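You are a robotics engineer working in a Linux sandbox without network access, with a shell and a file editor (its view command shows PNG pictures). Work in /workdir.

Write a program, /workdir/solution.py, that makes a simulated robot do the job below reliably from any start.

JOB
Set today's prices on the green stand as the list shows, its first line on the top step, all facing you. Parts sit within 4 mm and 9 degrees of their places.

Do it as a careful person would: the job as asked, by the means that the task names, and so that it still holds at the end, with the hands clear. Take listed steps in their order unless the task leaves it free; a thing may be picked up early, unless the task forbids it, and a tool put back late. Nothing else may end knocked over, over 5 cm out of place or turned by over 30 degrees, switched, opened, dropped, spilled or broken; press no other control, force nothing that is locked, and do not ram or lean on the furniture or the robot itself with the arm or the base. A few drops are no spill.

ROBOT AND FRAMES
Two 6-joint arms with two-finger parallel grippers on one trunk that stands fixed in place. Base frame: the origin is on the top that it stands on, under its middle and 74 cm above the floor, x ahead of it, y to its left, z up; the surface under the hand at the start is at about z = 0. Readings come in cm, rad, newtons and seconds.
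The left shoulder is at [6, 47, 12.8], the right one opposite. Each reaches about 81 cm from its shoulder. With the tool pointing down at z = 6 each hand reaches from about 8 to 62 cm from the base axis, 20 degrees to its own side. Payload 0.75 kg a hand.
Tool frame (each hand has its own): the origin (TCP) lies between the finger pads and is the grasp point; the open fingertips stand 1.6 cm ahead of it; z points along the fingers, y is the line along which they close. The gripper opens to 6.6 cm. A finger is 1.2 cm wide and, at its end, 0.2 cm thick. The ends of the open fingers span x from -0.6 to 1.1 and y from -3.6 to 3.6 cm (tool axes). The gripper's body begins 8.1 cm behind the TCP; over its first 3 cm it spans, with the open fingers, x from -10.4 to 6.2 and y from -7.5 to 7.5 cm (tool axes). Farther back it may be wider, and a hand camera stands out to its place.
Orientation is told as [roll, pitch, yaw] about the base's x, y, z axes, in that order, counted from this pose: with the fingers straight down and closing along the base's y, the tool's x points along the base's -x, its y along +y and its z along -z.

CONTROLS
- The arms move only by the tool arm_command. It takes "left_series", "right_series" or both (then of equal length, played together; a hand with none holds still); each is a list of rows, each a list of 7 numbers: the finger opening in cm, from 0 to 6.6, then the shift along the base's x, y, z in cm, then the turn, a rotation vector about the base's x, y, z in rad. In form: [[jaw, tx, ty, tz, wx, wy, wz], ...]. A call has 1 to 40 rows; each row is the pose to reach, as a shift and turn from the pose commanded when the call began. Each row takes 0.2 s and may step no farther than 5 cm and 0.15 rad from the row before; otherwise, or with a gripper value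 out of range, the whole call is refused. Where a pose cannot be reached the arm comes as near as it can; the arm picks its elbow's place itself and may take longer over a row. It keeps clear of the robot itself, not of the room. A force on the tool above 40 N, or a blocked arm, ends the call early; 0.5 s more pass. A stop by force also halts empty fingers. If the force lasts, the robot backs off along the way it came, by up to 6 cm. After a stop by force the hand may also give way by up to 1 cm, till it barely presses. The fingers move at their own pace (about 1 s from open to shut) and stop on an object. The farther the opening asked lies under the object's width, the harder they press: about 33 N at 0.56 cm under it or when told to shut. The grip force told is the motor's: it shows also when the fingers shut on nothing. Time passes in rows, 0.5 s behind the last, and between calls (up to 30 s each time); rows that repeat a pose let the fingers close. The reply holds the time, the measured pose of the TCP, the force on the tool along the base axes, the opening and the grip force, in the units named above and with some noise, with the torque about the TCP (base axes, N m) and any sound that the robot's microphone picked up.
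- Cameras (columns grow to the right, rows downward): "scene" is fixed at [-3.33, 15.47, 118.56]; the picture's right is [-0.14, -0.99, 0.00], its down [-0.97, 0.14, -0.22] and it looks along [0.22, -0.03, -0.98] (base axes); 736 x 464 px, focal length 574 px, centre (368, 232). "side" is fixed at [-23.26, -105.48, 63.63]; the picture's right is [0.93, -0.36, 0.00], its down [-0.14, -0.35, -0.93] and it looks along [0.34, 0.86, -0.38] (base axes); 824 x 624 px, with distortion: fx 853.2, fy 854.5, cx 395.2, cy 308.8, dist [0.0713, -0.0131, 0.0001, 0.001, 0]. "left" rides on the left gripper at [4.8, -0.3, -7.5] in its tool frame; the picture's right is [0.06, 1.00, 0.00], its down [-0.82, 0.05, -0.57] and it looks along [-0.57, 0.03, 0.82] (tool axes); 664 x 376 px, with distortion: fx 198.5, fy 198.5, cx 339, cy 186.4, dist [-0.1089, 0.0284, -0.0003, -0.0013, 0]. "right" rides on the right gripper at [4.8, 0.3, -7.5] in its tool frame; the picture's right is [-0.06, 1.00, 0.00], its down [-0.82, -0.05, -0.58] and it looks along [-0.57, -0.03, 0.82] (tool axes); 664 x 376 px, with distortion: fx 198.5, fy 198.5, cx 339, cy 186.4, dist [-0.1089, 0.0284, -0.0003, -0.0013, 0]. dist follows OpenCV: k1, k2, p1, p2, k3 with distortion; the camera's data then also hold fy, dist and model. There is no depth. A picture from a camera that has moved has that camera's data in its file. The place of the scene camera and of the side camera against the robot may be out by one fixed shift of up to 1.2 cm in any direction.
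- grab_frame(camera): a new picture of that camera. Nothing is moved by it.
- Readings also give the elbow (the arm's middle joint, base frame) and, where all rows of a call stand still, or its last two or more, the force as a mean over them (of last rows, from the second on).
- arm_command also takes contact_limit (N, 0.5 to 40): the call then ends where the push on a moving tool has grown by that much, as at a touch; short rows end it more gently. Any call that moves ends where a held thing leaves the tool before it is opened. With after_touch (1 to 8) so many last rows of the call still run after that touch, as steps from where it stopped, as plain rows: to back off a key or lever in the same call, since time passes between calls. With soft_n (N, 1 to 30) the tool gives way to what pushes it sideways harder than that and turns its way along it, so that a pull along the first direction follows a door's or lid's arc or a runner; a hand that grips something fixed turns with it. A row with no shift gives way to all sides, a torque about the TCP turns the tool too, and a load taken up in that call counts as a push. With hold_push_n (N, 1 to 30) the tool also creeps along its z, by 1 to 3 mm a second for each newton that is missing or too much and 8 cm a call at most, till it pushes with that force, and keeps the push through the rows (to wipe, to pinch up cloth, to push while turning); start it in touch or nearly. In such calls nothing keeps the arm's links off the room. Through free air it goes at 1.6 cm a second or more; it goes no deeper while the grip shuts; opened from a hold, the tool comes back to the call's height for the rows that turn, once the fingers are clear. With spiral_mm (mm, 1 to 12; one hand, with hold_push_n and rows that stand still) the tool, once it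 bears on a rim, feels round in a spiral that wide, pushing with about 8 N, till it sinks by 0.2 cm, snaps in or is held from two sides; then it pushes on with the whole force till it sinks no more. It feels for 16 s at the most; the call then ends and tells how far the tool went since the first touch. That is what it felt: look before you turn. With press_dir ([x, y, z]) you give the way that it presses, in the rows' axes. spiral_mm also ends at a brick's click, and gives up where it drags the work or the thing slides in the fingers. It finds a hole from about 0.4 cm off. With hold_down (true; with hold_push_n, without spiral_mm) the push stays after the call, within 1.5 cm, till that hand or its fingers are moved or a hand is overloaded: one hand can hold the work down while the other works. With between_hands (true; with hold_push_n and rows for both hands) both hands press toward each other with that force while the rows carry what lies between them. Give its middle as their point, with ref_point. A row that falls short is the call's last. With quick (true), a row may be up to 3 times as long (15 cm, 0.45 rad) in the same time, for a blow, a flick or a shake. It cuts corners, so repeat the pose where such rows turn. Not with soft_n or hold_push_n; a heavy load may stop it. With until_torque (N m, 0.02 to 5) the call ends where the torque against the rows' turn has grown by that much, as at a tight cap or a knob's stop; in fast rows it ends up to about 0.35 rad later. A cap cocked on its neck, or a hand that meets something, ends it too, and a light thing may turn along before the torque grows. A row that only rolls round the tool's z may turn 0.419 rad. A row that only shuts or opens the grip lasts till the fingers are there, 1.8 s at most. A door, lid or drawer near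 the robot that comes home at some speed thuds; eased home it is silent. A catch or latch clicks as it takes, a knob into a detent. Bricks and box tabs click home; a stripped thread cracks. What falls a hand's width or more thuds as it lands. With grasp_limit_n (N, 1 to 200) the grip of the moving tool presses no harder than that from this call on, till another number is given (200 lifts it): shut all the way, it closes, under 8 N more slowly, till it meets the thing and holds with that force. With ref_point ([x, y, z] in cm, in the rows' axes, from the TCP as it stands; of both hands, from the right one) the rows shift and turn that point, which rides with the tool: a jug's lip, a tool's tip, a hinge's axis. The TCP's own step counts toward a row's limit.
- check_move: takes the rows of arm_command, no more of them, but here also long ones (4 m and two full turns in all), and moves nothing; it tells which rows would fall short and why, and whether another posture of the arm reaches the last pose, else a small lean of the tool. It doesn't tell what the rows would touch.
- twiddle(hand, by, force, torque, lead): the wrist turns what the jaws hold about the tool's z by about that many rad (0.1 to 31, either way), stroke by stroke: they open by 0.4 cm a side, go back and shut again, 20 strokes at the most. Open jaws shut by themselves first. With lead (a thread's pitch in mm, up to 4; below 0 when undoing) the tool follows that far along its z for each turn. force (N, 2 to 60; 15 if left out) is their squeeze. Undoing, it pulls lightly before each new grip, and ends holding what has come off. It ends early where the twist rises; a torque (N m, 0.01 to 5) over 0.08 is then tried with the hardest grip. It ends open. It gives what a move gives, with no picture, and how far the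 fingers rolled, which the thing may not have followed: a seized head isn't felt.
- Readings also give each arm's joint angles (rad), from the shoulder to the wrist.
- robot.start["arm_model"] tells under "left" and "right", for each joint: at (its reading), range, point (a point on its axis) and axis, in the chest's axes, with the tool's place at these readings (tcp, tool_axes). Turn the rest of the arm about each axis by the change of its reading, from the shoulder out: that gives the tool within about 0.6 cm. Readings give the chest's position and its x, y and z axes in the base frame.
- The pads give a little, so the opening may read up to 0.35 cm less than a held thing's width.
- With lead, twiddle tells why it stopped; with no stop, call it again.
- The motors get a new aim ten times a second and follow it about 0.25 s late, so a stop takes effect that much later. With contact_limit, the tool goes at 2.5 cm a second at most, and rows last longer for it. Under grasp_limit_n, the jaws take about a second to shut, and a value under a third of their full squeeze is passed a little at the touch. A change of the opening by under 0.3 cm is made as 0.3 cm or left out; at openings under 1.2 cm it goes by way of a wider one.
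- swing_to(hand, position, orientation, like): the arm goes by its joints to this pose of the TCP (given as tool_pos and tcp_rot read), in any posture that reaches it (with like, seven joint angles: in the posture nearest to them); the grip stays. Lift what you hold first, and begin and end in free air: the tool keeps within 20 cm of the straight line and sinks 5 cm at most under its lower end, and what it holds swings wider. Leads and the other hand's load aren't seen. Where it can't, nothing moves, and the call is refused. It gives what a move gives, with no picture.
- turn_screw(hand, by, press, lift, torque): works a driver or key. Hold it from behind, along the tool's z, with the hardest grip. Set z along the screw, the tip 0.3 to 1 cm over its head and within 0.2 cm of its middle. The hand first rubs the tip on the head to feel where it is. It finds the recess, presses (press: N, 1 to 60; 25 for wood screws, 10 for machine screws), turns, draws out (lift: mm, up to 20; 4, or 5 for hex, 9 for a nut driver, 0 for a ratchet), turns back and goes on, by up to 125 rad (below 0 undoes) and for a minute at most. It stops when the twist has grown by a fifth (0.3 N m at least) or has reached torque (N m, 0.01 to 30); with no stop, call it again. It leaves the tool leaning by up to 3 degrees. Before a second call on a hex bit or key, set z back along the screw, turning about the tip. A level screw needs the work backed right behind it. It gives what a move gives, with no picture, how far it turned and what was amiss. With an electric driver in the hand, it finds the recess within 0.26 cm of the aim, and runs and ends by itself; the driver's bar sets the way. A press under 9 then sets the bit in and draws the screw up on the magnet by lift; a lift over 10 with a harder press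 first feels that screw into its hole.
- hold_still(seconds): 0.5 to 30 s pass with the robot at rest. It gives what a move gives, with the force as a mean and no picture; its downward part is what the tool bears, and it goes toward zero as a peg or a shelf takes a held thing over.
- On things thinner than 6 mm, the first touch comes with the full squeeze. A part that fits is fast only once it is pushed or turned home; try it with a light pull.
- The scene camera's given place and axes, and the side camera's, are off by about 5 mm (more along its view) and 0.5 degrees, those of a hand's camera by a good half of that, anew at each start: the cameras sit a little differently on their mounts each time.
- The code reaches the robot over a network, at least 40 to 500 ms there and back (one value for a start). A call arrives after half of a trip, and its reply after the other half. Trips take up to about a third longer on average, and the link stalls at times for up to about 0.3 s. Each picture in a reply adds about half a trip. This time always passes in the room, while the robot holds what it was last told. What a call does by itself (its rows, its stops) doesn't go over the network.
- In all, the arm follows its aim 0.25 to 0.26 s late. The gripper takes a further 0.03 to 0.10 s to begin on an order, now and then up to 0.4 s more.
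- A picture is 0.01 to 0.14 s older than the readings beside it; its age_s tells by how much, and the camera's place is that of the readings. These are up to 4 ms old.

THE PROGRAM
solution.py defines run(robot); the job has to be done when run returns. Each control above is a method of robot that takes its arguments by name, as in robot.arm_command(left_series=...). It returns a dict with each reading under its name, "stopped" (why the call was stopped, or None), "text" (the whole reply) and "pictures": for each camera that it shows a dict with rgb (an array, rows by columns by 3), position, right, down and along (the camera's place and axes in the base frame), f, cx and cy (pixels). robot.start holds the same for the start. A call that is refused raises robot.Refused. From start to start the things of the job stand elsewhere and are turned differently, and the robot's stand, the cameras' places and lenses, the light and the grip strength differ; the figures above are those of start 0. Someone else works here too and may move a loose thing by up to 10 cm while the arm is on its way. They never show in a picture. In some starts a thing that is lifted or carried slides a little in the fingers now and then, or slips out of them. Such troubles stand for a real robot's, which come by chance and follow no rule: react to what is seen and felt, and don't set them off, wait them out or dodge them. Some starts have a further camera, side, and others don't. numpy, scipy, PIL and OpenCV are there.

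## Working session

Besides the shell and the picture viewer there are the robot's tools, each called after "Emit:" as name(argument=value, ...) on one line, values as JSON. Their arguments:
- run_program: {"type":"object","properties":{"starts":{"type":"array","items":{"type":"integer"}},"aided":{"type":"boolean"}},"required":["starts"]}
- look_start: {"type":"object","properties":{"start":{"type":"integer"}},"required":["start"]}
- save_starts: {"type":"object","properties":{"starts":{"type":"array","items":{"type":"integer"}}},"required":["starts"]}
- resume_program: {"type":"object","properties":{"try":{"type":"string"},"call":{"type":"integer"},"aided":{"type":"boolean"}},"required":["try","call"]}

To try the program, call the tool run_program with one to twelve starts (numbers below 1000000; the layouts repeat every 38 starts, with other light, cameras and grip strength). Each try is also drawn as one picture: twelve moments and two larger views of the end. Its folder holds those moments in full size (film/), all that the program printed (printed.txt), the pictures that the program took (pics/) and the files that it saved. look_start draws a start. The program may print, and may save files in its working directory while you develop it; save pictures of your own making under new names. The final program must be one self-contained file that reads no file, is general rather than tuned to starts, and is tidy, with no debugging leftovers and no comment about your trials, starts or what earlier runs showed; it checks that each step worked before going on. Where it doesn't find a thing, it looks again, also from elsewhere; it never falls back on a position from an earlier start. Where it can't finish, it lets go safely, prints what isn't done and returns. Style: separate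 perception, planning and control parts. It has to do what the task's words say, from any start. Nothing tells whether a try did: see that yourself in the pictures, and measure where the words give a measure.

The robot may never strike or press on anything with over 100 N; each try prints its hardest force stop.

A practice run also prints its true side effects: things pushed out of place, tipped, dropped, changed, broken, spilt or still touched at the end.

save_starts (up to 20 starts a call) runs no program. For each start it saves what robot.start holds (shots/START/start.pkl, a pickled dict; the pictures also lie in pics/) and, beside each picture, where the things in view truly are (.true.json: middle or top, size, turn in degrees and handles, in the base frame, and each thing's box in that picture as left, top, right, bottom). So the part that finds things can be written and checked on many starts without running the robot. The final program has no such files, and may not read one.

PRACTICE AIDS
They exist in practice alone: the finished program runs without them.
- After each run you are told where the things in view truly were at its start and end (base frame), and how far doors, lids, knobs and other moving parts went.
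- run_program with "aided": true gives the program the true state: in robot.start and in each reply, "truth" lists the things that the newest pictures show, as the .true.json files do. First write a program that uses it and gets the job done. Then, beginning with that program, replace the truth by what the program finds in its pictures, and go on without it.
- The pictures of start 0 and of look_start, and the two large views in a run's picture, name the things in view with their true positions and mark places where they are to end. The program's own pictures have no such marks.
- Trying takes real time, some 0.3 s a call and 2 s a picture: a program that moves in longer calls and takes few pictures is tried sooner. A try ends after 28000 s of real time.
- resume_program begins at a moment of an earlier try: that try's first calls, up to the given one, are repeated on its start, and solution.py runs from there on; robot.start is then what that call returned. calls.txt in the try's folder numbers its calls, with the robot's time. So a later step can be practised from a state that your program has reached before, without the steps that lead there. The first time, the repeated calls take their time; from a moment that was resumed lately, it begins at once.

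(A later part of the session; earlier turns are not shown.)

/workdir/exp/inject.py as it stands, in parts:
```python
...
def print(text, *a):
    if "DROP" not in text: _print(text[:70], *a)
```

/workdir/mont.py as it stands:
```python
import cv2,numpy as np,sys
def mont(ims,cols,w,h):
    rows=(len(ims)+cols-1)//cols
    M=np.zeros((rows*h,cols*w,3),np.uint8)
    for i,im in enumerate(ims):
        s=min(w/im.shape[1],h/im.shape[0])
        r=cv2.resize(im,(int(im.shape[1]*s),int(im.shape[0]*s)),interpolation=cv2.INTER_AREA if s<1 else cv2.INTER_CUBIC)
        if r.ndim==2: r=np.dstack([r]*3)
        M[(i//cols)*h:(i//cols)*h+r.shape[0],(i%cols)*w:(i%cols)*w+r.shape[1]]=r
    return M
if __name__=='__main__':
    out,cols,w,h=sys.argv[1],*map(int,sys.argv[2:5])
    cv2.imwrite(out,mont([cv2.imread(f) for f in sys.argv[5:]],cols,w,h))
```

Emit:
run_program(starts=[609,613,619,631,639,644,648,655,660,672,688,701])

```text
start 609: the program ran to its end; ended at 708 s after 510 calls; force stops 0; side effects: none; picture: runs/037_start609/film.png
truly, at the start (base frame, cm): tomato card middle [26.2, 43.5, 5.7], turned -90.0 degrees; number one tile middle [21.0, 36.5, 4.5], turned -90.0 degrees; number two tile middle [15.8, -11.5, 3.3], turned -90.0 degrees; number five tile middle [21.0, 31.5, 4.5], turned -90.0 degrees; aubergine card middle [26.2, -23.5, 5.7], turned -90.0 degrees; number one tile middle [21.0, -11.5, 4.5], turned -90.0 degrees; number four tile middle [15.8, 36.5, 3.3], turned -90.0 degrees; number zero tile middle [15.8, 31.5, 3.3], turned -90.0 degrees; carrot card middle [21.0, 43.5, 4.5], turned -90.0 degrees; number zero tile middle [15.8, -16.5, 3.3], turned -90.0 degrees; number seven tile middle [31.4, -16.5, 6.9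], turned -90.0 degrees; number five tile middle [26.2, -11.5, 5.7], turned -90.0 degrees; lime card middle [21.0, -23.5, 4.5], turned -90.0 degrees; number zero tile middle [26.2, -16.5, 5.7], turned -90.0 degrees; number eight tile middle [26.2, 36.5, 5.7], turned -90.0 degrees; number zero tile middle [31.4, -11.5, 6.9], turned -90.0 degrees
truly, at the end (base frame, cm): tomato card middle [31.8, 18.5, 10.0], turned -90.0 degrees; number one tile middle [31.7, 10.6, 10.0], turned -90.0 degrees; number two tile middle [31.8, 4.8, 10.0], turned -90.0 degrees; number five tile middle [21.6, -0.3, 5.6], turned -90.0 degrees; aubergine card middle [26.6, 18.6, 7.8], turned -90.0 degrees; number one tile middle [26.6, 10.5, 7.8], turned -91.0 degrees; number four tile middle [26.6, 4.9, 7.8], turned -90.0 degrees; number zero tile middle [21.4, 10.5, 5.6], turned -90.0 degrees; carrot card middle [21.4, 18.5, 5.6], turned -90.0 degrees; number zero tile middle [16.2, -0.4, 3.4], turned -90.0 degrees; number seven tile middle [21.3, 4.8, 5.6], turned -90.0 degrees; number five tile middle [31.9, -0.4, 10.0], turned -90.0 degrees; lime card middle [16.1, 18.6, 3.4], turned -90.0 degrees; number zero tile middle [16.3, 10.5, 3.4], turned -90.0 degrees; number eight tile middle [16.2, 4.9, 3.4], turned -90.0 degrees; number zero tile middle [26.7, -0.4, 7.8], turned -90.0 degrees
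A step failed: the piece is not seen to sit in slot 4 of step 2 of the green stand.
The prices are set.

start 613: the program ran to its end; ended at 725 s after 530 calls; force stops 0; side effects: none; picture: runs/037_start613/film.png
truly, at the start (base frame, cm): tomato card middle [26.2, 38.5, 5.7], turned -90.0 degrees; number one tile middle [21.0, 31.5, 4.5], turned -90.0 degrees; number two tile middle [15.8, -16.5, 3.3], turned -90.0 degrees; number five tile middle [21.0, 26.5, 4.5], turned -90.0 degrees; aubergine card middle [26.2, -28.5, 5.7], turned -90.0 degrees; number one tile middle [21.0, -16.5, 4.5], turned -90.0 degrees; number four tile middle [15.8, 31.5, 3.3], turned -90.0 degrees; number zero tile middle [15.8, 26.5, 3.3], turned -90.0 degrees; carrot card middle [21.0, 38.5, 4.5], turned -90.0 degrees; number zero tile middle [15.8, -21.5, 3.3], turned -90.0 degrees; number seven tile middle [31.4, -21.5, 6.9], turned -90.0 degrees; number five tile middle [26.2, -16.5, 5.7], turned -90.0 degrees; lime card middle [21.0, -28.5, 4.5], turned -90.0 degrees; number zero tile middle [26.2, -21.5, 5.7], turned -90.0 degrees; number eight tile middle [26.2, 31.5, 5.7], turned -90.0 degrees; number zero tile middle [31.4, -16.5, 6.9], turned -90.0 degrees
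truly, at the end (base frame, cm): tomato card middle [31.8, 13.4, 10.0], turned -90.0 degrees; number one tile middle [31.9, 5.5, 10.0], turned -90.0 degrees; number two tile middle [31.7, -0.1, 10.0], turned -90.0 degrees; number five tile middle [21.3, -5.2, 5.6], turned -90.0 degrees; aubergine card middle [26.6, 13.5, 7.8], turned -90.0 degrees; number one tile middle [26.6, 5.6, 7.8], turned -90.0 degrees; number four tile middle [26.6, -0.1, 7.8], turned -90.0 degrees; number zero tile middle [21.4, 5.5, 5.6], turned -90.0 degrees; carrot card middle [21.4, 13.4, 5.6], turned -90.0 degrees; number zero tile middle [16.2, -5.4, 3.4], turned -90.0 degrees; number seven tile middle [21.3, -0.2, 5.6], turned -90.0 degrees; number five tile middle [31.8, -5.4, 10.0], turned -90.0 degrees; lime card middle [16.2, 13.6, 3.4], turned -90.0 degrees; number zero tile middle [16.2, 5.4, 3.4], turned -90.0 degrees; number eight tile middle [16.2, 0.0, 3.4], turned -90.0 degrees; number zero tile middle [26.6, -5.4, 7.8], turned -90.0 degrees
The prices are set.

start 619: the program ran to its end; ended at 707 s after 496 calls; force stops 0; side effects: none; picture: runs/037_start619/film.png
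truly, at the start (base frame, cm): tomato card middle [26.2, 33.5, 5.7], turned -90.0 degrees; number one tile middle [21.0, 26.5, 4.5], turned -90.0 degrees; number two tile middle [15.8, -21.5, 3.3], turned -90.0 degrees; number five tile middle [21.0, 21.5, 4.5], turned -90.0 degrees; aubergine card middle [26.2, -33.5, 5.7], turned -90.0 degrees; number one tile middle [21.0, -21.5, 4.5], turned -90.0 degrees; number four tile middle [15.8, 26.5, 3.3], turned -90.0 degrees; number zero tile middle [15.8, 21.5, 3.3], turned -90.0 degrees; carrot card middle [21.0, 33.5, 4.5], turned -90.0 degrees; number zero tile middle [15.8, -26.5, 3.3], turned -90.0 degrees; number seven tile middle [31.4, -26.5, 6.9], turned -90.0 degrees; number five tile middle [26.2, -21.5, 5.7], turned -90.0 degrees; lime card middle [21.0, -33.5, 4.5], turned -90.0 degrees; number zero tile middle [26.2, -26.5, 5.7], turned -90.0 degrees; number eight tile middle [26.2, 26.5, 5.7], turned -90.0 degrees; number zero tile middle [31.4, -21.5, 6.9], turned -90.0 degrees
truly, at the end (base frame, cm): tomato card middle [31.8, 8.5, 10.0], turned -90.0 degrees; number one tile middle [31.8, 0.4, 10.0], turned -90.0 degrees; number two tile middle [31.8, -5.0, 10.0], turned -90.0 degrees; number five tile middle [21.4, -10.4, 5.6], turned -90.0 degrees; aubergine card middle [26.6, 8.4, 7.8], turned -90.0 degrees; number one tile middle [26.6, 0.5, 7.8], turned -90.0 degrees; number four tile middle [26.5, -5.0, 7.8], turned -90.0 degrees; number zero tile middle [21.4, 0.6, 5.6], turned -90.0 degrees; carrot card middle [21.4, 8.5, 5.6], turned -90.0 degrees; number zero tile middle [16.2, -10.3, 3.4], turned -90.0 degrees; number seven tile middle [21.4, -5.2, 5.6], turned -90.0 degrees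; number five tile middle [31.7, -10.3, 10.0], turned -90.0 degrees; lime card middle [16.2, 8.4, 3.4], turned -90.0 degrees; number zero tile middle [16.1, 0.4, 3.4], turned -90.0 degrees; number eight tile middle [16.2, -5.1, 3.4], turned -90.0 degrees; number zero tile middle [26.6, -10.4, 7.8], turned -90.0 degrees
The prices are set.

start 631: the program ran to its end; ended at 760 s after 543 calls; force stops 0; side effects: none; picture: runs/037_start631/film.png
truly, at the start (base frame, cm): tomato card middle [26.2, 43.5, 5.7], turned -90.0 degrees; number one tile middle [21.0, 36.5, 4.5], turned -90.0 degrees; number two tile middle [15.8, -11.5, 3.3], turned -90.0 degrees; number five tile middle [21.0, 31.5, 4.5], turned -90.0 degrees; aubergine card middle [26.2, -23.5, 5.7], turned -90.0 degrees; number one tile middle [21.0, -11.5, 4.5], turned -90.0 degrees; number four tile middle [15.8, 36.5, 3.3], turned -90.0 degrees; number zero tile middle [15.8, 31.5, 3.3], turned -90.0 degrees; carrot card middle [21.0, 43.5, 4.5], turned -90.0 degrees; number zero tile middle [15.8, -16.5, 3.3], turned -90.0 degrees; number seven tile middle [31.4, -16.5, 6.9], turned -90.0 degrees; number five tile middle [26.2, -11.5, 5.7], turned -90.0 degrees; lime card middle [21.0, -23.5, 4.5], turned -90.0 degrees; number zero tile middle [26.2, -16.5, 5.7], turned -90.0 degrees; number eight tile middle [26.2, 36.5, 5.7], turned -90.0 degrees; number zero tile middle [31.4, -11.5, 6.9], turned -90.0 degrees
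truly, at the end (base frame, cm): tomato card middle [31.8, 18.6, 10.0], turned -90.0 degrees; number one tile middle [31.8, 10.5, 10.0], turned -90.0 degrees; number two tile middle [31.8, 4.9, 10.0], turned -90.0 degrees; number five tile middle [21.4, -0.2, 5.6], turned -90.0 degrees; aubergine card middle [26.6, 18.5, 7.8], turned -90.0 degrees; number one tile middle [26.5, 10.4, 7.8], turned -90.0 degrees; number four tile middle [26.6, 5.0, 7.8], turned -90.0 degrees; number zero tile middle [21.4, 10.6, 5.6], turned -90.0 degrees; carrot card middle [21.4, 18.4, 5.6], turned -90.0 degrees; number zero tile middle [16.2, -0.4, 3.4], turned -90.0 degrees; number seven tile middle [21.4, 4.9, 5.6], turned -90.0 degrees; number five tile middle [31.8, -0.4, 10.0], turned -90.0 degrees; lime card middle [16.2, 18.5, 3.4], turned -90.0 degrees; number zero tile middle [16.3, 10.4, 3.4], turned -90.0 degrees; number eight tile middle [16.2, 4.9, 3.4], turned -90.0 degrees; number zero tile middle [26.6, -0.3, 7.8], turned -90.0 degrees
The prices are set.

start 639: the program ran to its end; ended at 728 s after 522 calls; force stops 0; side effects: none; picture: runs/037_start639/film.png
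truly, at the start (base frame, cm): tomato card middle [26.2, 28.5, 5.7], turned -90.0 degrees; number one tile middle [21.0, 21.5, 4.5], turned -90.0 degrees; number two tile middle [15.8, -26.5, 3.3], turned -90.0 degrees; number five tile middle [21.0, 16.5, 4.5], turned -90.0 degrees; aubergine card middle [26.2, -38.5, 5.7], turned -90.0 degrees; number one tile middle [21.0, -26.5, 4.5], turned -90.0 degrees; number four tile middle [15.8, 21.5, 3.3], turned -90.0 degrees; number zero tile middle [15.8, 16.5, 3.3], turned -90.0 degrees; carrot card middle [21.0, 28.5, 4.5], turned -90.0 degrees; number zero tile middle [15.8, -31.5, 3.3], turned -90.0 degrees; number seven tile middle [31.4, -31.5, 6.9], turned -90.0 degrees; number five tile middle [26.2, -26.5, 5.7], turned -90.0 degrees; lime card middle [21.0, -38.5, 4.5], turned -90.0 degrees; number zero tile middle [26.2, -31.5, 5.7], turned -90.0 degrees; number eight tile middle [26.2, 21.5, 5.7], turned -90.0 degrees; number zero tile middle [31.4, -26.5, 6.9], turned -90.0 degrees
truly, at the end (base frame, cm): tomato card middle [31.8, 3.6, 10.0], turned -90.0 degrees; number one tile middle [26.6, -4.5, 7.8], turned -90.0 degrees; number two tile middle [31.8, -10.1, 10.0], turned -90.0 degrees; number five tile middle [21.3, -15.2, 5.6], turned -90.0 degrees; aubergine card middle [26.6, 3.5, 7.8], turned -90.0 degrees; number one tile middle [31.8, -4.5, 10.0], turned -90.0 degrees; number four tile middle [26.6, -10.0, 7.8], turned -90.0 degrees; number zero tile middle [16.2, -4.5, 3.4], turned -90.0 degrees; carrot card middle [21.4, 3.6, 5.6], turned -90.0 degrees; number zero tile middle [26.6, -15.3, 7.8], turned -90.0 degrees; number seven tile middle [21.3, -10.1, 5.6], turned -90.0 degrees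; number five tile middle [31.8, -15.3, 10.0], turned -90.0 degrees; lime card middle [16.2, 3.5, 3.4], turned -90.0 degrees; number zero tile middle [16.3, -15.4, 3.4], turned -90.0 degrees; number eight tile middle [16.2, -10.1, 3.4], turned -90.0 degrees; number zero tile middle [21.4, -4.6, 5.6], turned -90.0 degrees
The prices are set.

start 644: the program ran to its end; ended at 695 s after 530 calls; force stops 0; side effects: none; picture: runs/037_start644/film.png
truly, at the start (base frame, cm): tomato card middle [26.2, 43.5, 5.7], turned -90.0 degrees; number one tile middle [21.0, 36.5, 4.5], turned -90.0 degrees; number two tile middle [15.8, -11.5, 3.3], turned -90.0 degrees; number five tile middle [21.0, 31.5, 4.5], turned -90.0 degrees; aubergine card middle [26.2, -23.5, 5.7], turned -90.0 degrees; number one tile middle [21.0, -11.5, 4.5], turned -90.0 degrees; number four tile middle [15.8, 36.5, 3.3], turned -90.0 degrees; number zero tile middle [15.8, 31.5, 3.3], turned -90.0 degrees; carrot card middle [21.0, 43.5, 4.5], turned -90.0 degrees; number zero tile middle [15.8, -16.5, 3.3], turned -90.0 degrees; number seven tile middle [31.4, -16.5, 6.9], turned -90.0 degrees; number five tile middle [26.2, -11.5, 5.7], turned -90.0 degrees; lime card middle [21.0, -23.5, 4.5], turned -90.0 degrees; number zero tile middle [26.2, -16.5, 5.7], turned -90.0 degrees; number eight tile middle [26.2, 36.5, 5.7], turned -90.0 degrees; number zero tile middle [31.4, -11.5, 6.9], turned -90.0 degrees
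truly, at the end (base frame, cm): tomato card middle [31.8, 18.6, 10.0], turned -90.0 degrees; number one tile middle [32.0, 10.6, 10.0], turned -90.0 degrees; number two tile middle [31.8, 4.8, 10.0], turned -91.0 degrees; number five tile middle [31.8, -0.2, 10.0], turned -90.0 degrees; aubergine card middle [26.6, 18.5, 7.8], turned -90.0 degrees; number one tile middle [26.6, 10.4, 7.8], turned -90.0 degrees; number four tile middle [26.6, 4.9, 7.8], turned -90.0 degrees; number zero tile middle [21.4, 10.5, 5.6], turned -90.0 degrees; carrot card middle [21.4, 18.4, 5.6], turned -90.0 degrees; number zero tile middle [16.2, -0.4, 3.4], turned -90.0 degrees; number seven tile middle [21.4, 4.9, 5.6], turned -90.0 degrees; number five tile middle [21.4, -0.3, 5.6], turned -90.0 degrees; lime card middle [16.2, 18.5, 3.4], turned -90.0 degrees; number zero tile middle [16.2, 10.5, 3.4], turned -90.0 degrees; number eight tile middle [16.2, 4.9, 3.4], turned -90.0 degrees; number zero tile middle [26.6, -0.4, 7.8], turned -90.0 degrees
A step failed: the piece is not seen to sit in slot 1 of step 3 of the green stand.
The prices are set.

start 648: the program ran to its end; ended at 862 s after 566 calls; force stops 0; side effects: none; picture: runs/037_start648/film.png
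truly, at the start (base frame, cm): tomato card middle [26.2, 38.5, 5.7], turned -90.0 degrees; number one tile middle [21.0, 31.5, 4.5], turned -90.0 degrees; number two tile middle [15.8, -16.5, 3.3], turned -90.0 degrees; number five tile middle [21.0, 26.5, 4.5], turned -90.0 degrees; aubergine card middle [26.2, -28.5, 5.7], turned -90.0 degrees; number one tile middle [21.0, -16.5, 4.5], turned -90.0 degrees; number four tile middle [15.8, 31.5, 3.3], turned -90.0 degrees; number zero tile middle [15.8, 26.5, 3.3], turned -90.0 degrees; carrot card middle [21.0, 38.5, 4.5], turned -90.0 degrees; number zero tile middle [15.8, -21.5, 3.3], turned -90.0 degrees; number seven tile middle [31.4, -21.5, 6.9], turned -90.0 degrees; number five tile middle [26.2, -16.5, 5.7], turned -90.0 degrees; lime card middle [21.0, -28.5, 4.5], turned -90.0 degrees; number zero tile middle [26.2, -21.5, 5.7], turned -90.0 degrees; number eight tile middle [26.2, 31.5, 5.7], turned -90.0 degrees; number zero tile middle [31.4, -16.5, 6.9], turned -90.0 degrees
truly, at the end (base frame, cm): tomato card middle [31.8, 13.5, 10.0], turned -90.0 degrees; number one tile middle [31.8, 5.6, 10.0], turned -90.0 degrees; number two tile middle [31.8, -0.1, 10.0], turned -90.0 degrees; number five tile middle [21.4, -5.4, 5.6], turned -90.0 degrees; aubergine card middle [26.6, 13.4, 7.8], turned -90.0 degrees; number one tile middle [26.6, 5.6, 7.8], turned -90.0 degrees; number four tile middle [26.7, -0.1, 7.8], turned -90.0 degrees; number zero tile middle [21.4, 5.6, 5.6], turned -90.0 degrees; carrot card middle [21.4, 13.5, 5.6], turned -90.0 degrees; number zero tile middle [16.2, -5.3, 3.4], turned -90.0 degrees; number seven tile middle [21.4, -0.2, 5.6], turned -90.0 degrees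; number five tile middle [32.0, -5.4, 10.0], turned -90.0 degrees; lime card middle [16.2, 13.6, 3.4], turned -90.0 degrees; number zero tile middle [16.1, 5.5, 3.4], turned -90.0 degrees; number eight tile middle [16.2, -0.1, 3.4], turned -90.0 degrees; number zero tile middle [26.6, -5.3, 7.8], turned -90.0 degrees
A step failed: the piece is not seen to sit in slot 4 of step 4 of the green stand.
The prices are set.

start 655: the program ran to its end; ended at 734 s after 546 calls; force stops 0; side effects: none; picture: runs/037_start655/film.png
truly, at the start (base frame, cm): tomato card middle [26.2, 38.5, 5.7], turned -90.0 degrees; number one tile middle [21.0, 31.5, 4.5], turned -90.0 degrees; number two tile middle [15.8, -16.5, 3.3], turned -90.0 degrees; number five tile middle [21.0, 26.5, 4.5], turned -90.0 degrees; aubergine card middle [26.2, -28.5, 5.7], turned -90.0 degrees; number one tile middle [21.0, -16.5, 4.5], turned -90.0 degrees; number four tile middle [15.8, 31.5, 3.3], turned -90.0 degrees; number zero tile middle [15.8, 26.5, 3.3], turned -90.0 degrees; carrot card middle [21.0, 38.5, 4.5], turned -90.0 degrees; number zero tile middle [15.8, -21.5, 3.3], turned -90.0 degrees; number seven tile middle [31.4, -21.5, 6.9], turned -90.0 degrees; number five tile middle [26.2, -16.5, 5.7], turned -90.0 degrees; lime card middle [21.0, -28.5, 4.5], turned -90.0 degrees; number zero tile middle [26.2, -21.5, 5.7], turned -90.0 degrees; number eight tile middle [26.2, 31.5, 5.7], turned -90.0 degrees; number zero tile middle [31.4, -16.5, 6.9], turned -90.0 degrees
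truly, at the end (base frame, cm): tomato card middle [31.8, 13.6, 10.0], turned -90.0 degrees; number one tile middle [31.8, 5.6, 10.0], turned -90.0 degrees; number two tile middle [31.8, -0.1, 10.0], turned -90.0 degrees; number five tile middle [21.4, -5.2, 5.6], turned -90.0 degrees; aubergine card middle [26.6, 13.5, 7.8], turned -90.0 degrees; number one tile middle [26.5, 5.5, 7.8], turned -90.0 degrees; number four tile middle [26.6, 0.0, 7.8], turned -90.0 degrees; number zero tile middle [21.4, 5.6, 5.6], turned -90.0 degrees; carrot card middle [21.4, 13.6, 5.6], turned -90.0 degrees; number zero tile middle [16.2, -5.4, 3.4], turned -90.0 degrees; number seven tile middle [21.4, -0.1, 5.6], turned -90.0 degrees; number five tile middle [31.8, -5.4, 10.0], turned -90.0 degrees; lime card middle [16.1, 13.4, 3.4], turned -90.0 degrees; number zero tile middle [16.2, 5.6, 3.4], turned -90.0 degrees; number eight tile middle [16.2, -0.1, 3.4], turned -90.0 degrees; number zero tile middle [26.6, -5.3, 7.8], turned -90.0 degrees
The prices are set.

start 660: the program ran to its end; ended at 748 s after 510 calls; force stops 0; side effects: none; picture: runs/037_start660/film.png
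truly, at the start (base frame, cm): tomato card middle [26.2, 38.5, 5.7], turned -90.0 degrees; number one tile middle [21.0, 31.5, 4.5], turned -90.0 degrees; number two tile middle [15.8, -16.5, 3.3], turned -90.0 degrees; number five tile middle [21.0, 26.5, 4.5], turned -90.0 degrees; aubergine card middle [26.2, -28.5, 5.7], turned -90.0 degrees; number one tile middle [21.0, -16.5, 4.5], turned -90.0 degrees; number four tile middle [15.8, 31.5, 3.3], turned -90.0 degrees; number zero tile middle [15.8, 26.5, 3.3], turned -90.0 degrees; carrot card middle [21.0, 38.5, 4.5], turned -90.0 degrees; number zero tile middle [15.8, -21.5, 3.3], turned -90.0 degrees; number seven tile middle [31.4, -21.5, 6.9], turned -90.0 degrees; number five tile middle [26.2, -16.5, 5.7], turned -90.0 degrees; lime card middle [21.0, -28.5, 4.5], turned -90.0 degrees; number zero tile middle [26.2, -21.5, 5.7], turned -90.0 degrees; number eight tile middle [26.2, 31.5, 5.7], turned -90.0 degrees; number zero tile middle [31.4, -16.5, 6.9], turned -90.0 degrees
truly, at the end (base frame, cm): tomato card middle [31.8, 13.6, 10.0], turned -90.0 degrees; number one tile middle [31.7, 5.6, 10.0], turned -90.0 degrees; number two tile middle [31.8, -0.1, 10.0], turned -90.0 degrees; number five tile middle [21.4, -5.3, 5.6], turned -90.0 degrees; aubergine card middle [26.6, 13.5, 7.8], turned -90.0 degrees; number one tile middle [26.6, 5.5, 7.8], turned -90.0 degrees; number four tile middle [26.6, 0.0, 7.8], turned -90.0 degrees; number zero tile middle [21.4, 5.4, 5.6], turned -90.0 degrees; carrot card middle [21.4, 13.6, 5.6], turned -90.0 degrees; number zero tile middle [16.2, -5.2, 3.4], turned -90.0 degrees; number seven tile middle [21.4, -0.2, 5.6], turned -90.0 degrees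; number five tile middle [31.8, -5.3, 10.0], turned -90.0 degrees; lime card middle [16.2, 13.5, 3.4], turned -90.0 degrees; number zero tile middle [16.1, 5.4, 3.4], turned -90.0 degrees; number eight tile middle [16.3, -0.1, 3.4], turned -90.0 degrees; number zero tile middle [26.6, -5.4, 7.8], turned -90.0 degrees
The prices are set.

start 672: the program ran to its end; ended at 774 s after 523 calls; force stops 0; side effects: none; picture: runs/037_start672/film.png
truly, at the start (base frame, cm): tomato card middle [26.2, 33.5, 5.7], turned -90.0 degrees; number one tile middle [21.0, 26.5, 4.5], turned -90.0 degrees; number two tile middle [15.8, -21.5, 3.3], turned -90.0 degrees; number five tile middle [21.0, 21.5, 4.5], turned -90.0 degrees; aubergine card middle [26.2, -33.5, 5.7], turned -90.0 degrees; number one tile middle [21.0, -21.5, 4.5], turned -90.0 degrees; number four tile middle [15.8, 26.5, 3.3], turned -90.0 degrees; number zero tile middle [15.8, 21.5, 3.3], turned -90.0 degrees; carrot card middle [21.0, 33.5, 4.5], turned -90.0 degrees; number zero tile middle [15.8, -26.5, 3.3], turned -90.0 degrees; number seven tile middle [31.4, -26.5, 6.9], turned -90.0 degrees; number five tile middle [26.2, -21.5, 5.7], turned -90.0 degrees; lime card middle [21.0, -33.5, 4.5], turned -90.0 degrees; number zero tile middle [26.2, -26.5, 5.7], turned -90.0 degrees; number eight tile middle [26.2, 26.5, 5.7], turned -90.0 degrees; number zero tile middle [31.4, -21.5, 6.9], turned -90.0 degrees
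truly, at the end (base frame, cm): tomato card middle [31.8, 8.6, 10.0], turned -90.0 degrees; number one tile middle [31.8, 0.5, 10.0], turned -90.0 degrees; number two tile middle [31.8, -5.1, 10.0], turned -90.0 degrees; number five tile middle [21.4, -10.2, 5.6], turned -90.0 degrees; aubergine card middle [26.5, 8.4, 7.8], turned -90.0 degrees; number one tile middle [26.6, 0.5, 7.8], turned -90.0 degrees; number four tile middle [26.6, -5.0, 7.8], turned -90.0 degrees; number zero tile middle [21.3, 0.5, 5.6], turned -90.0 degrees; carrot card middle [21.4, 8.5, 5.6], turned -90.0 degrees; number zero tile middle [16.1, -10.3, 3.4], turned -90.0 degrees; number seven tile middle [21.4, -5.2, 5.6], turned -90.0 degrees; number five tile middle [31.8, -10.4, 10.0], turned -90.0 degrees; lime card middle [16.1, 8.4, 3.4], turned -90.0 degrees; number zero tile middle [16.2, 0.4, 3.4], turned -90.0 degrees; number eight tile middle [16.1, -5.0, 3.4], turned -90.0 degrees; number zero tile middle [26.6, -10.3, 7.8], turned -90.0 degrees
The prices are set.

start 688: the program ran to its end; ended at 791 s after 573 calls; force stops 0; side effects: none; picture: runs/037_start688/film.png
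truly, at the start (base frame, cm): tomato card middle [26.2, 38.5, 5.7], turned -90.0 degrees; number one tile middle [21.0, 31.5, 4.5], turned -90.0 degrees; number two tile middle [15.8, -16.5, 3.3], turned -90.0 degrees; number five tile middle [21.0, 26.5, 4.5], turned -90.0 degrees; aubergine card middle [26.2, -28.5, 5.7], turned -90.0 degrees; number one tile middle [21.0, -16.5, 4.5], turned -90.0 degrees; number four tile middle [15.8, 31.5, 3.3], turned -90.0 degrees; number zero tile middle [15.8, 26.5, 3.3], turned -90.0 degrees; carrot card middle [21.0, 38.5, 4.5], turned -90.0 degrees; number zero tile middle [15.8, -21.5, 3.3], turned -90.0 degrees; number seven tile middle [31.4, -21.5, 6.9], turned -90.0 degrees; number five tile middle [26.2, -16.5, 5.7], turned -90.0 degrees; lime card middle [21.0, -28.5, 4.5], turned -90.0 degrees; number zero tile middle [26.2, -21.5, 5.7], turned -90.0 degrees; number eight tile middle [26.2, 31.5, 5.7], turned -90.0 degrees; number zero tile middle [31.4, -16.5, 6.9], turned -90.0 degrees
truly, at the end (base frame, cm): tomato card middle [31.7, 13.6, 10.0], turned -90.0 degrees; number one tile middle [31.8, 5.5, 10.0], turned -90.0 degrees; number two tile middle [31.8, -0.1, 10.0], turned -90.0 degrees; number five tile middle [21.4, -5.2, 5.6], turned -90.0 degrees; aubergine card middle [26.6, 13.6, 7.8], turned -90.0 degrees; number one tile middle [26.6, 5.4, 7.8], turned -90.0 degrees; number four tile middle [26.5, -0.1, 7.8], turned -90.0 degrees; number zero tile middle [21.3, 5.6, 5.6], turned -90.0 degrees; carrot card middle [21.4, 13.4, 5.6], turned -90.0 degrees; number zero tile middle [16.3, -5.2, 3.4], turned -90.0 degrees; number seven tile middle [21.4, -0.1, 5.6], turned -90.0 degrees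; number five tile middle [31.8, -5.4, 10.0], turned -90.0 degrees; lime card middle [16.2, 13.5, 3.4], turned -90.0 degrees; number zero tile middle [16.2, 5.5, 3.4], turned -90.0 degrees; number eight tile middle [16.2, -0.2, 3.4], turned -90.0 degrees; number zero tile middle [26.6, -5.4, 7.8], turned -90.0 degrees
The prices are set.

start 701: the program ran to its end; ended at 958 s after 558 calls; force stops 0; side effects: none; picture: runs/037_start701/film.png
truly, at the start (base frame, cm): tomato card middle [26.2, 38.5, 5.7], turned -90.0 degrees; number one tile middle [21.0, 31.5, 4.5], turned -90.0 degrees; number two tile middle [15.8, -16.5, 3.3], turned -90.0 degrees; number five tile middle [21.0, 26.5, 4.5], turned -90.0 degrees; aubergine card middle [26.2, -28.5, 5.7], turned -90.0 degrees; number one tile middle [21.0, -16.5, 4.5], turned -90.0 degrees; number four tile middle [15.8, 31.5, 3.3], turned -90.0 degrees; number zero tile middle [15.8, 26.5, 3.3], turned -90.0 degrees; carrot card middle [21.0, 38.5, 4.5], turned -90.0 degrees; number zero tile middle [15.8, -21.5, 3.3], turned -90.0 degrees; number seven tile middle [31.4, -21.5, 6.9], turned -90.0 degrees; number five tile middle [26.2, -16.5, 5.7], turned -90.0 degrees; lime card middle [21.0, -28.5, 4.5], turned -90.0 degrees; number zero tile middle [26.2, -21.5, 5.7], turned -90.0 degrees; number eight tile middle [26.2, 31.5, 5.7], turned -90.0 degrees; number zero tile middle [31.4, -16.5, 6.9], turned -90.0 degrees
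truly, at the end (base frame, cm): tomato card middle [31.8, 13.6, 10.0], turned -90.0 degrees; number one tile middle [31.7, 5.6, 10.0], turned -90.0 degrees; number two tile middle [31.8, -0.1, 10.0], turned -90.0 degrees; number five tile middle [21.3, -5.2, 5.6], turned -90.0 degrees; aubergine card middle [26.6, 13.4, 7.8], turned -90.0 degrees; number one tile middle [26.6, 5.4, 7.8], turned -90.0 degrees; number four tile middle [26.6, 0.0, 7.8], turned -90.0 degrees; number zero tile middle [21.2, 5.5, 5.6], turned -90.0 degrees; carrot card middle [21.4, 13.6, 5.6], turned -90.0 degrees; number zero tile middle [16.4, -5.4, 3.4], turned -90.0 degrees; number seven tile middle [21.3, -0.1, 5.6], turned -90.0 degrees; number five tile middle [31.7, -5.4, 10.0], turned -90.0 degrees; lime card middle [16.4, 13.4, 3.4], turned -90.0 degrees; number zero tile middle [16.2, 5.4, 3.4], turned -90.0 degrees; number eight tile middle [16.2, -0.1, 3.4], turned -90.0 degrees; number zero tile middle [26.6, -5.3, 7.8], turned -90.0 degrees
A step failed: the piece is not seen to sit in slot 1 of step 1 of the green stand.
A step failed: the piece is not seen to sit in slot 4 of step 1 of the green stand.
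The prices are set.
```

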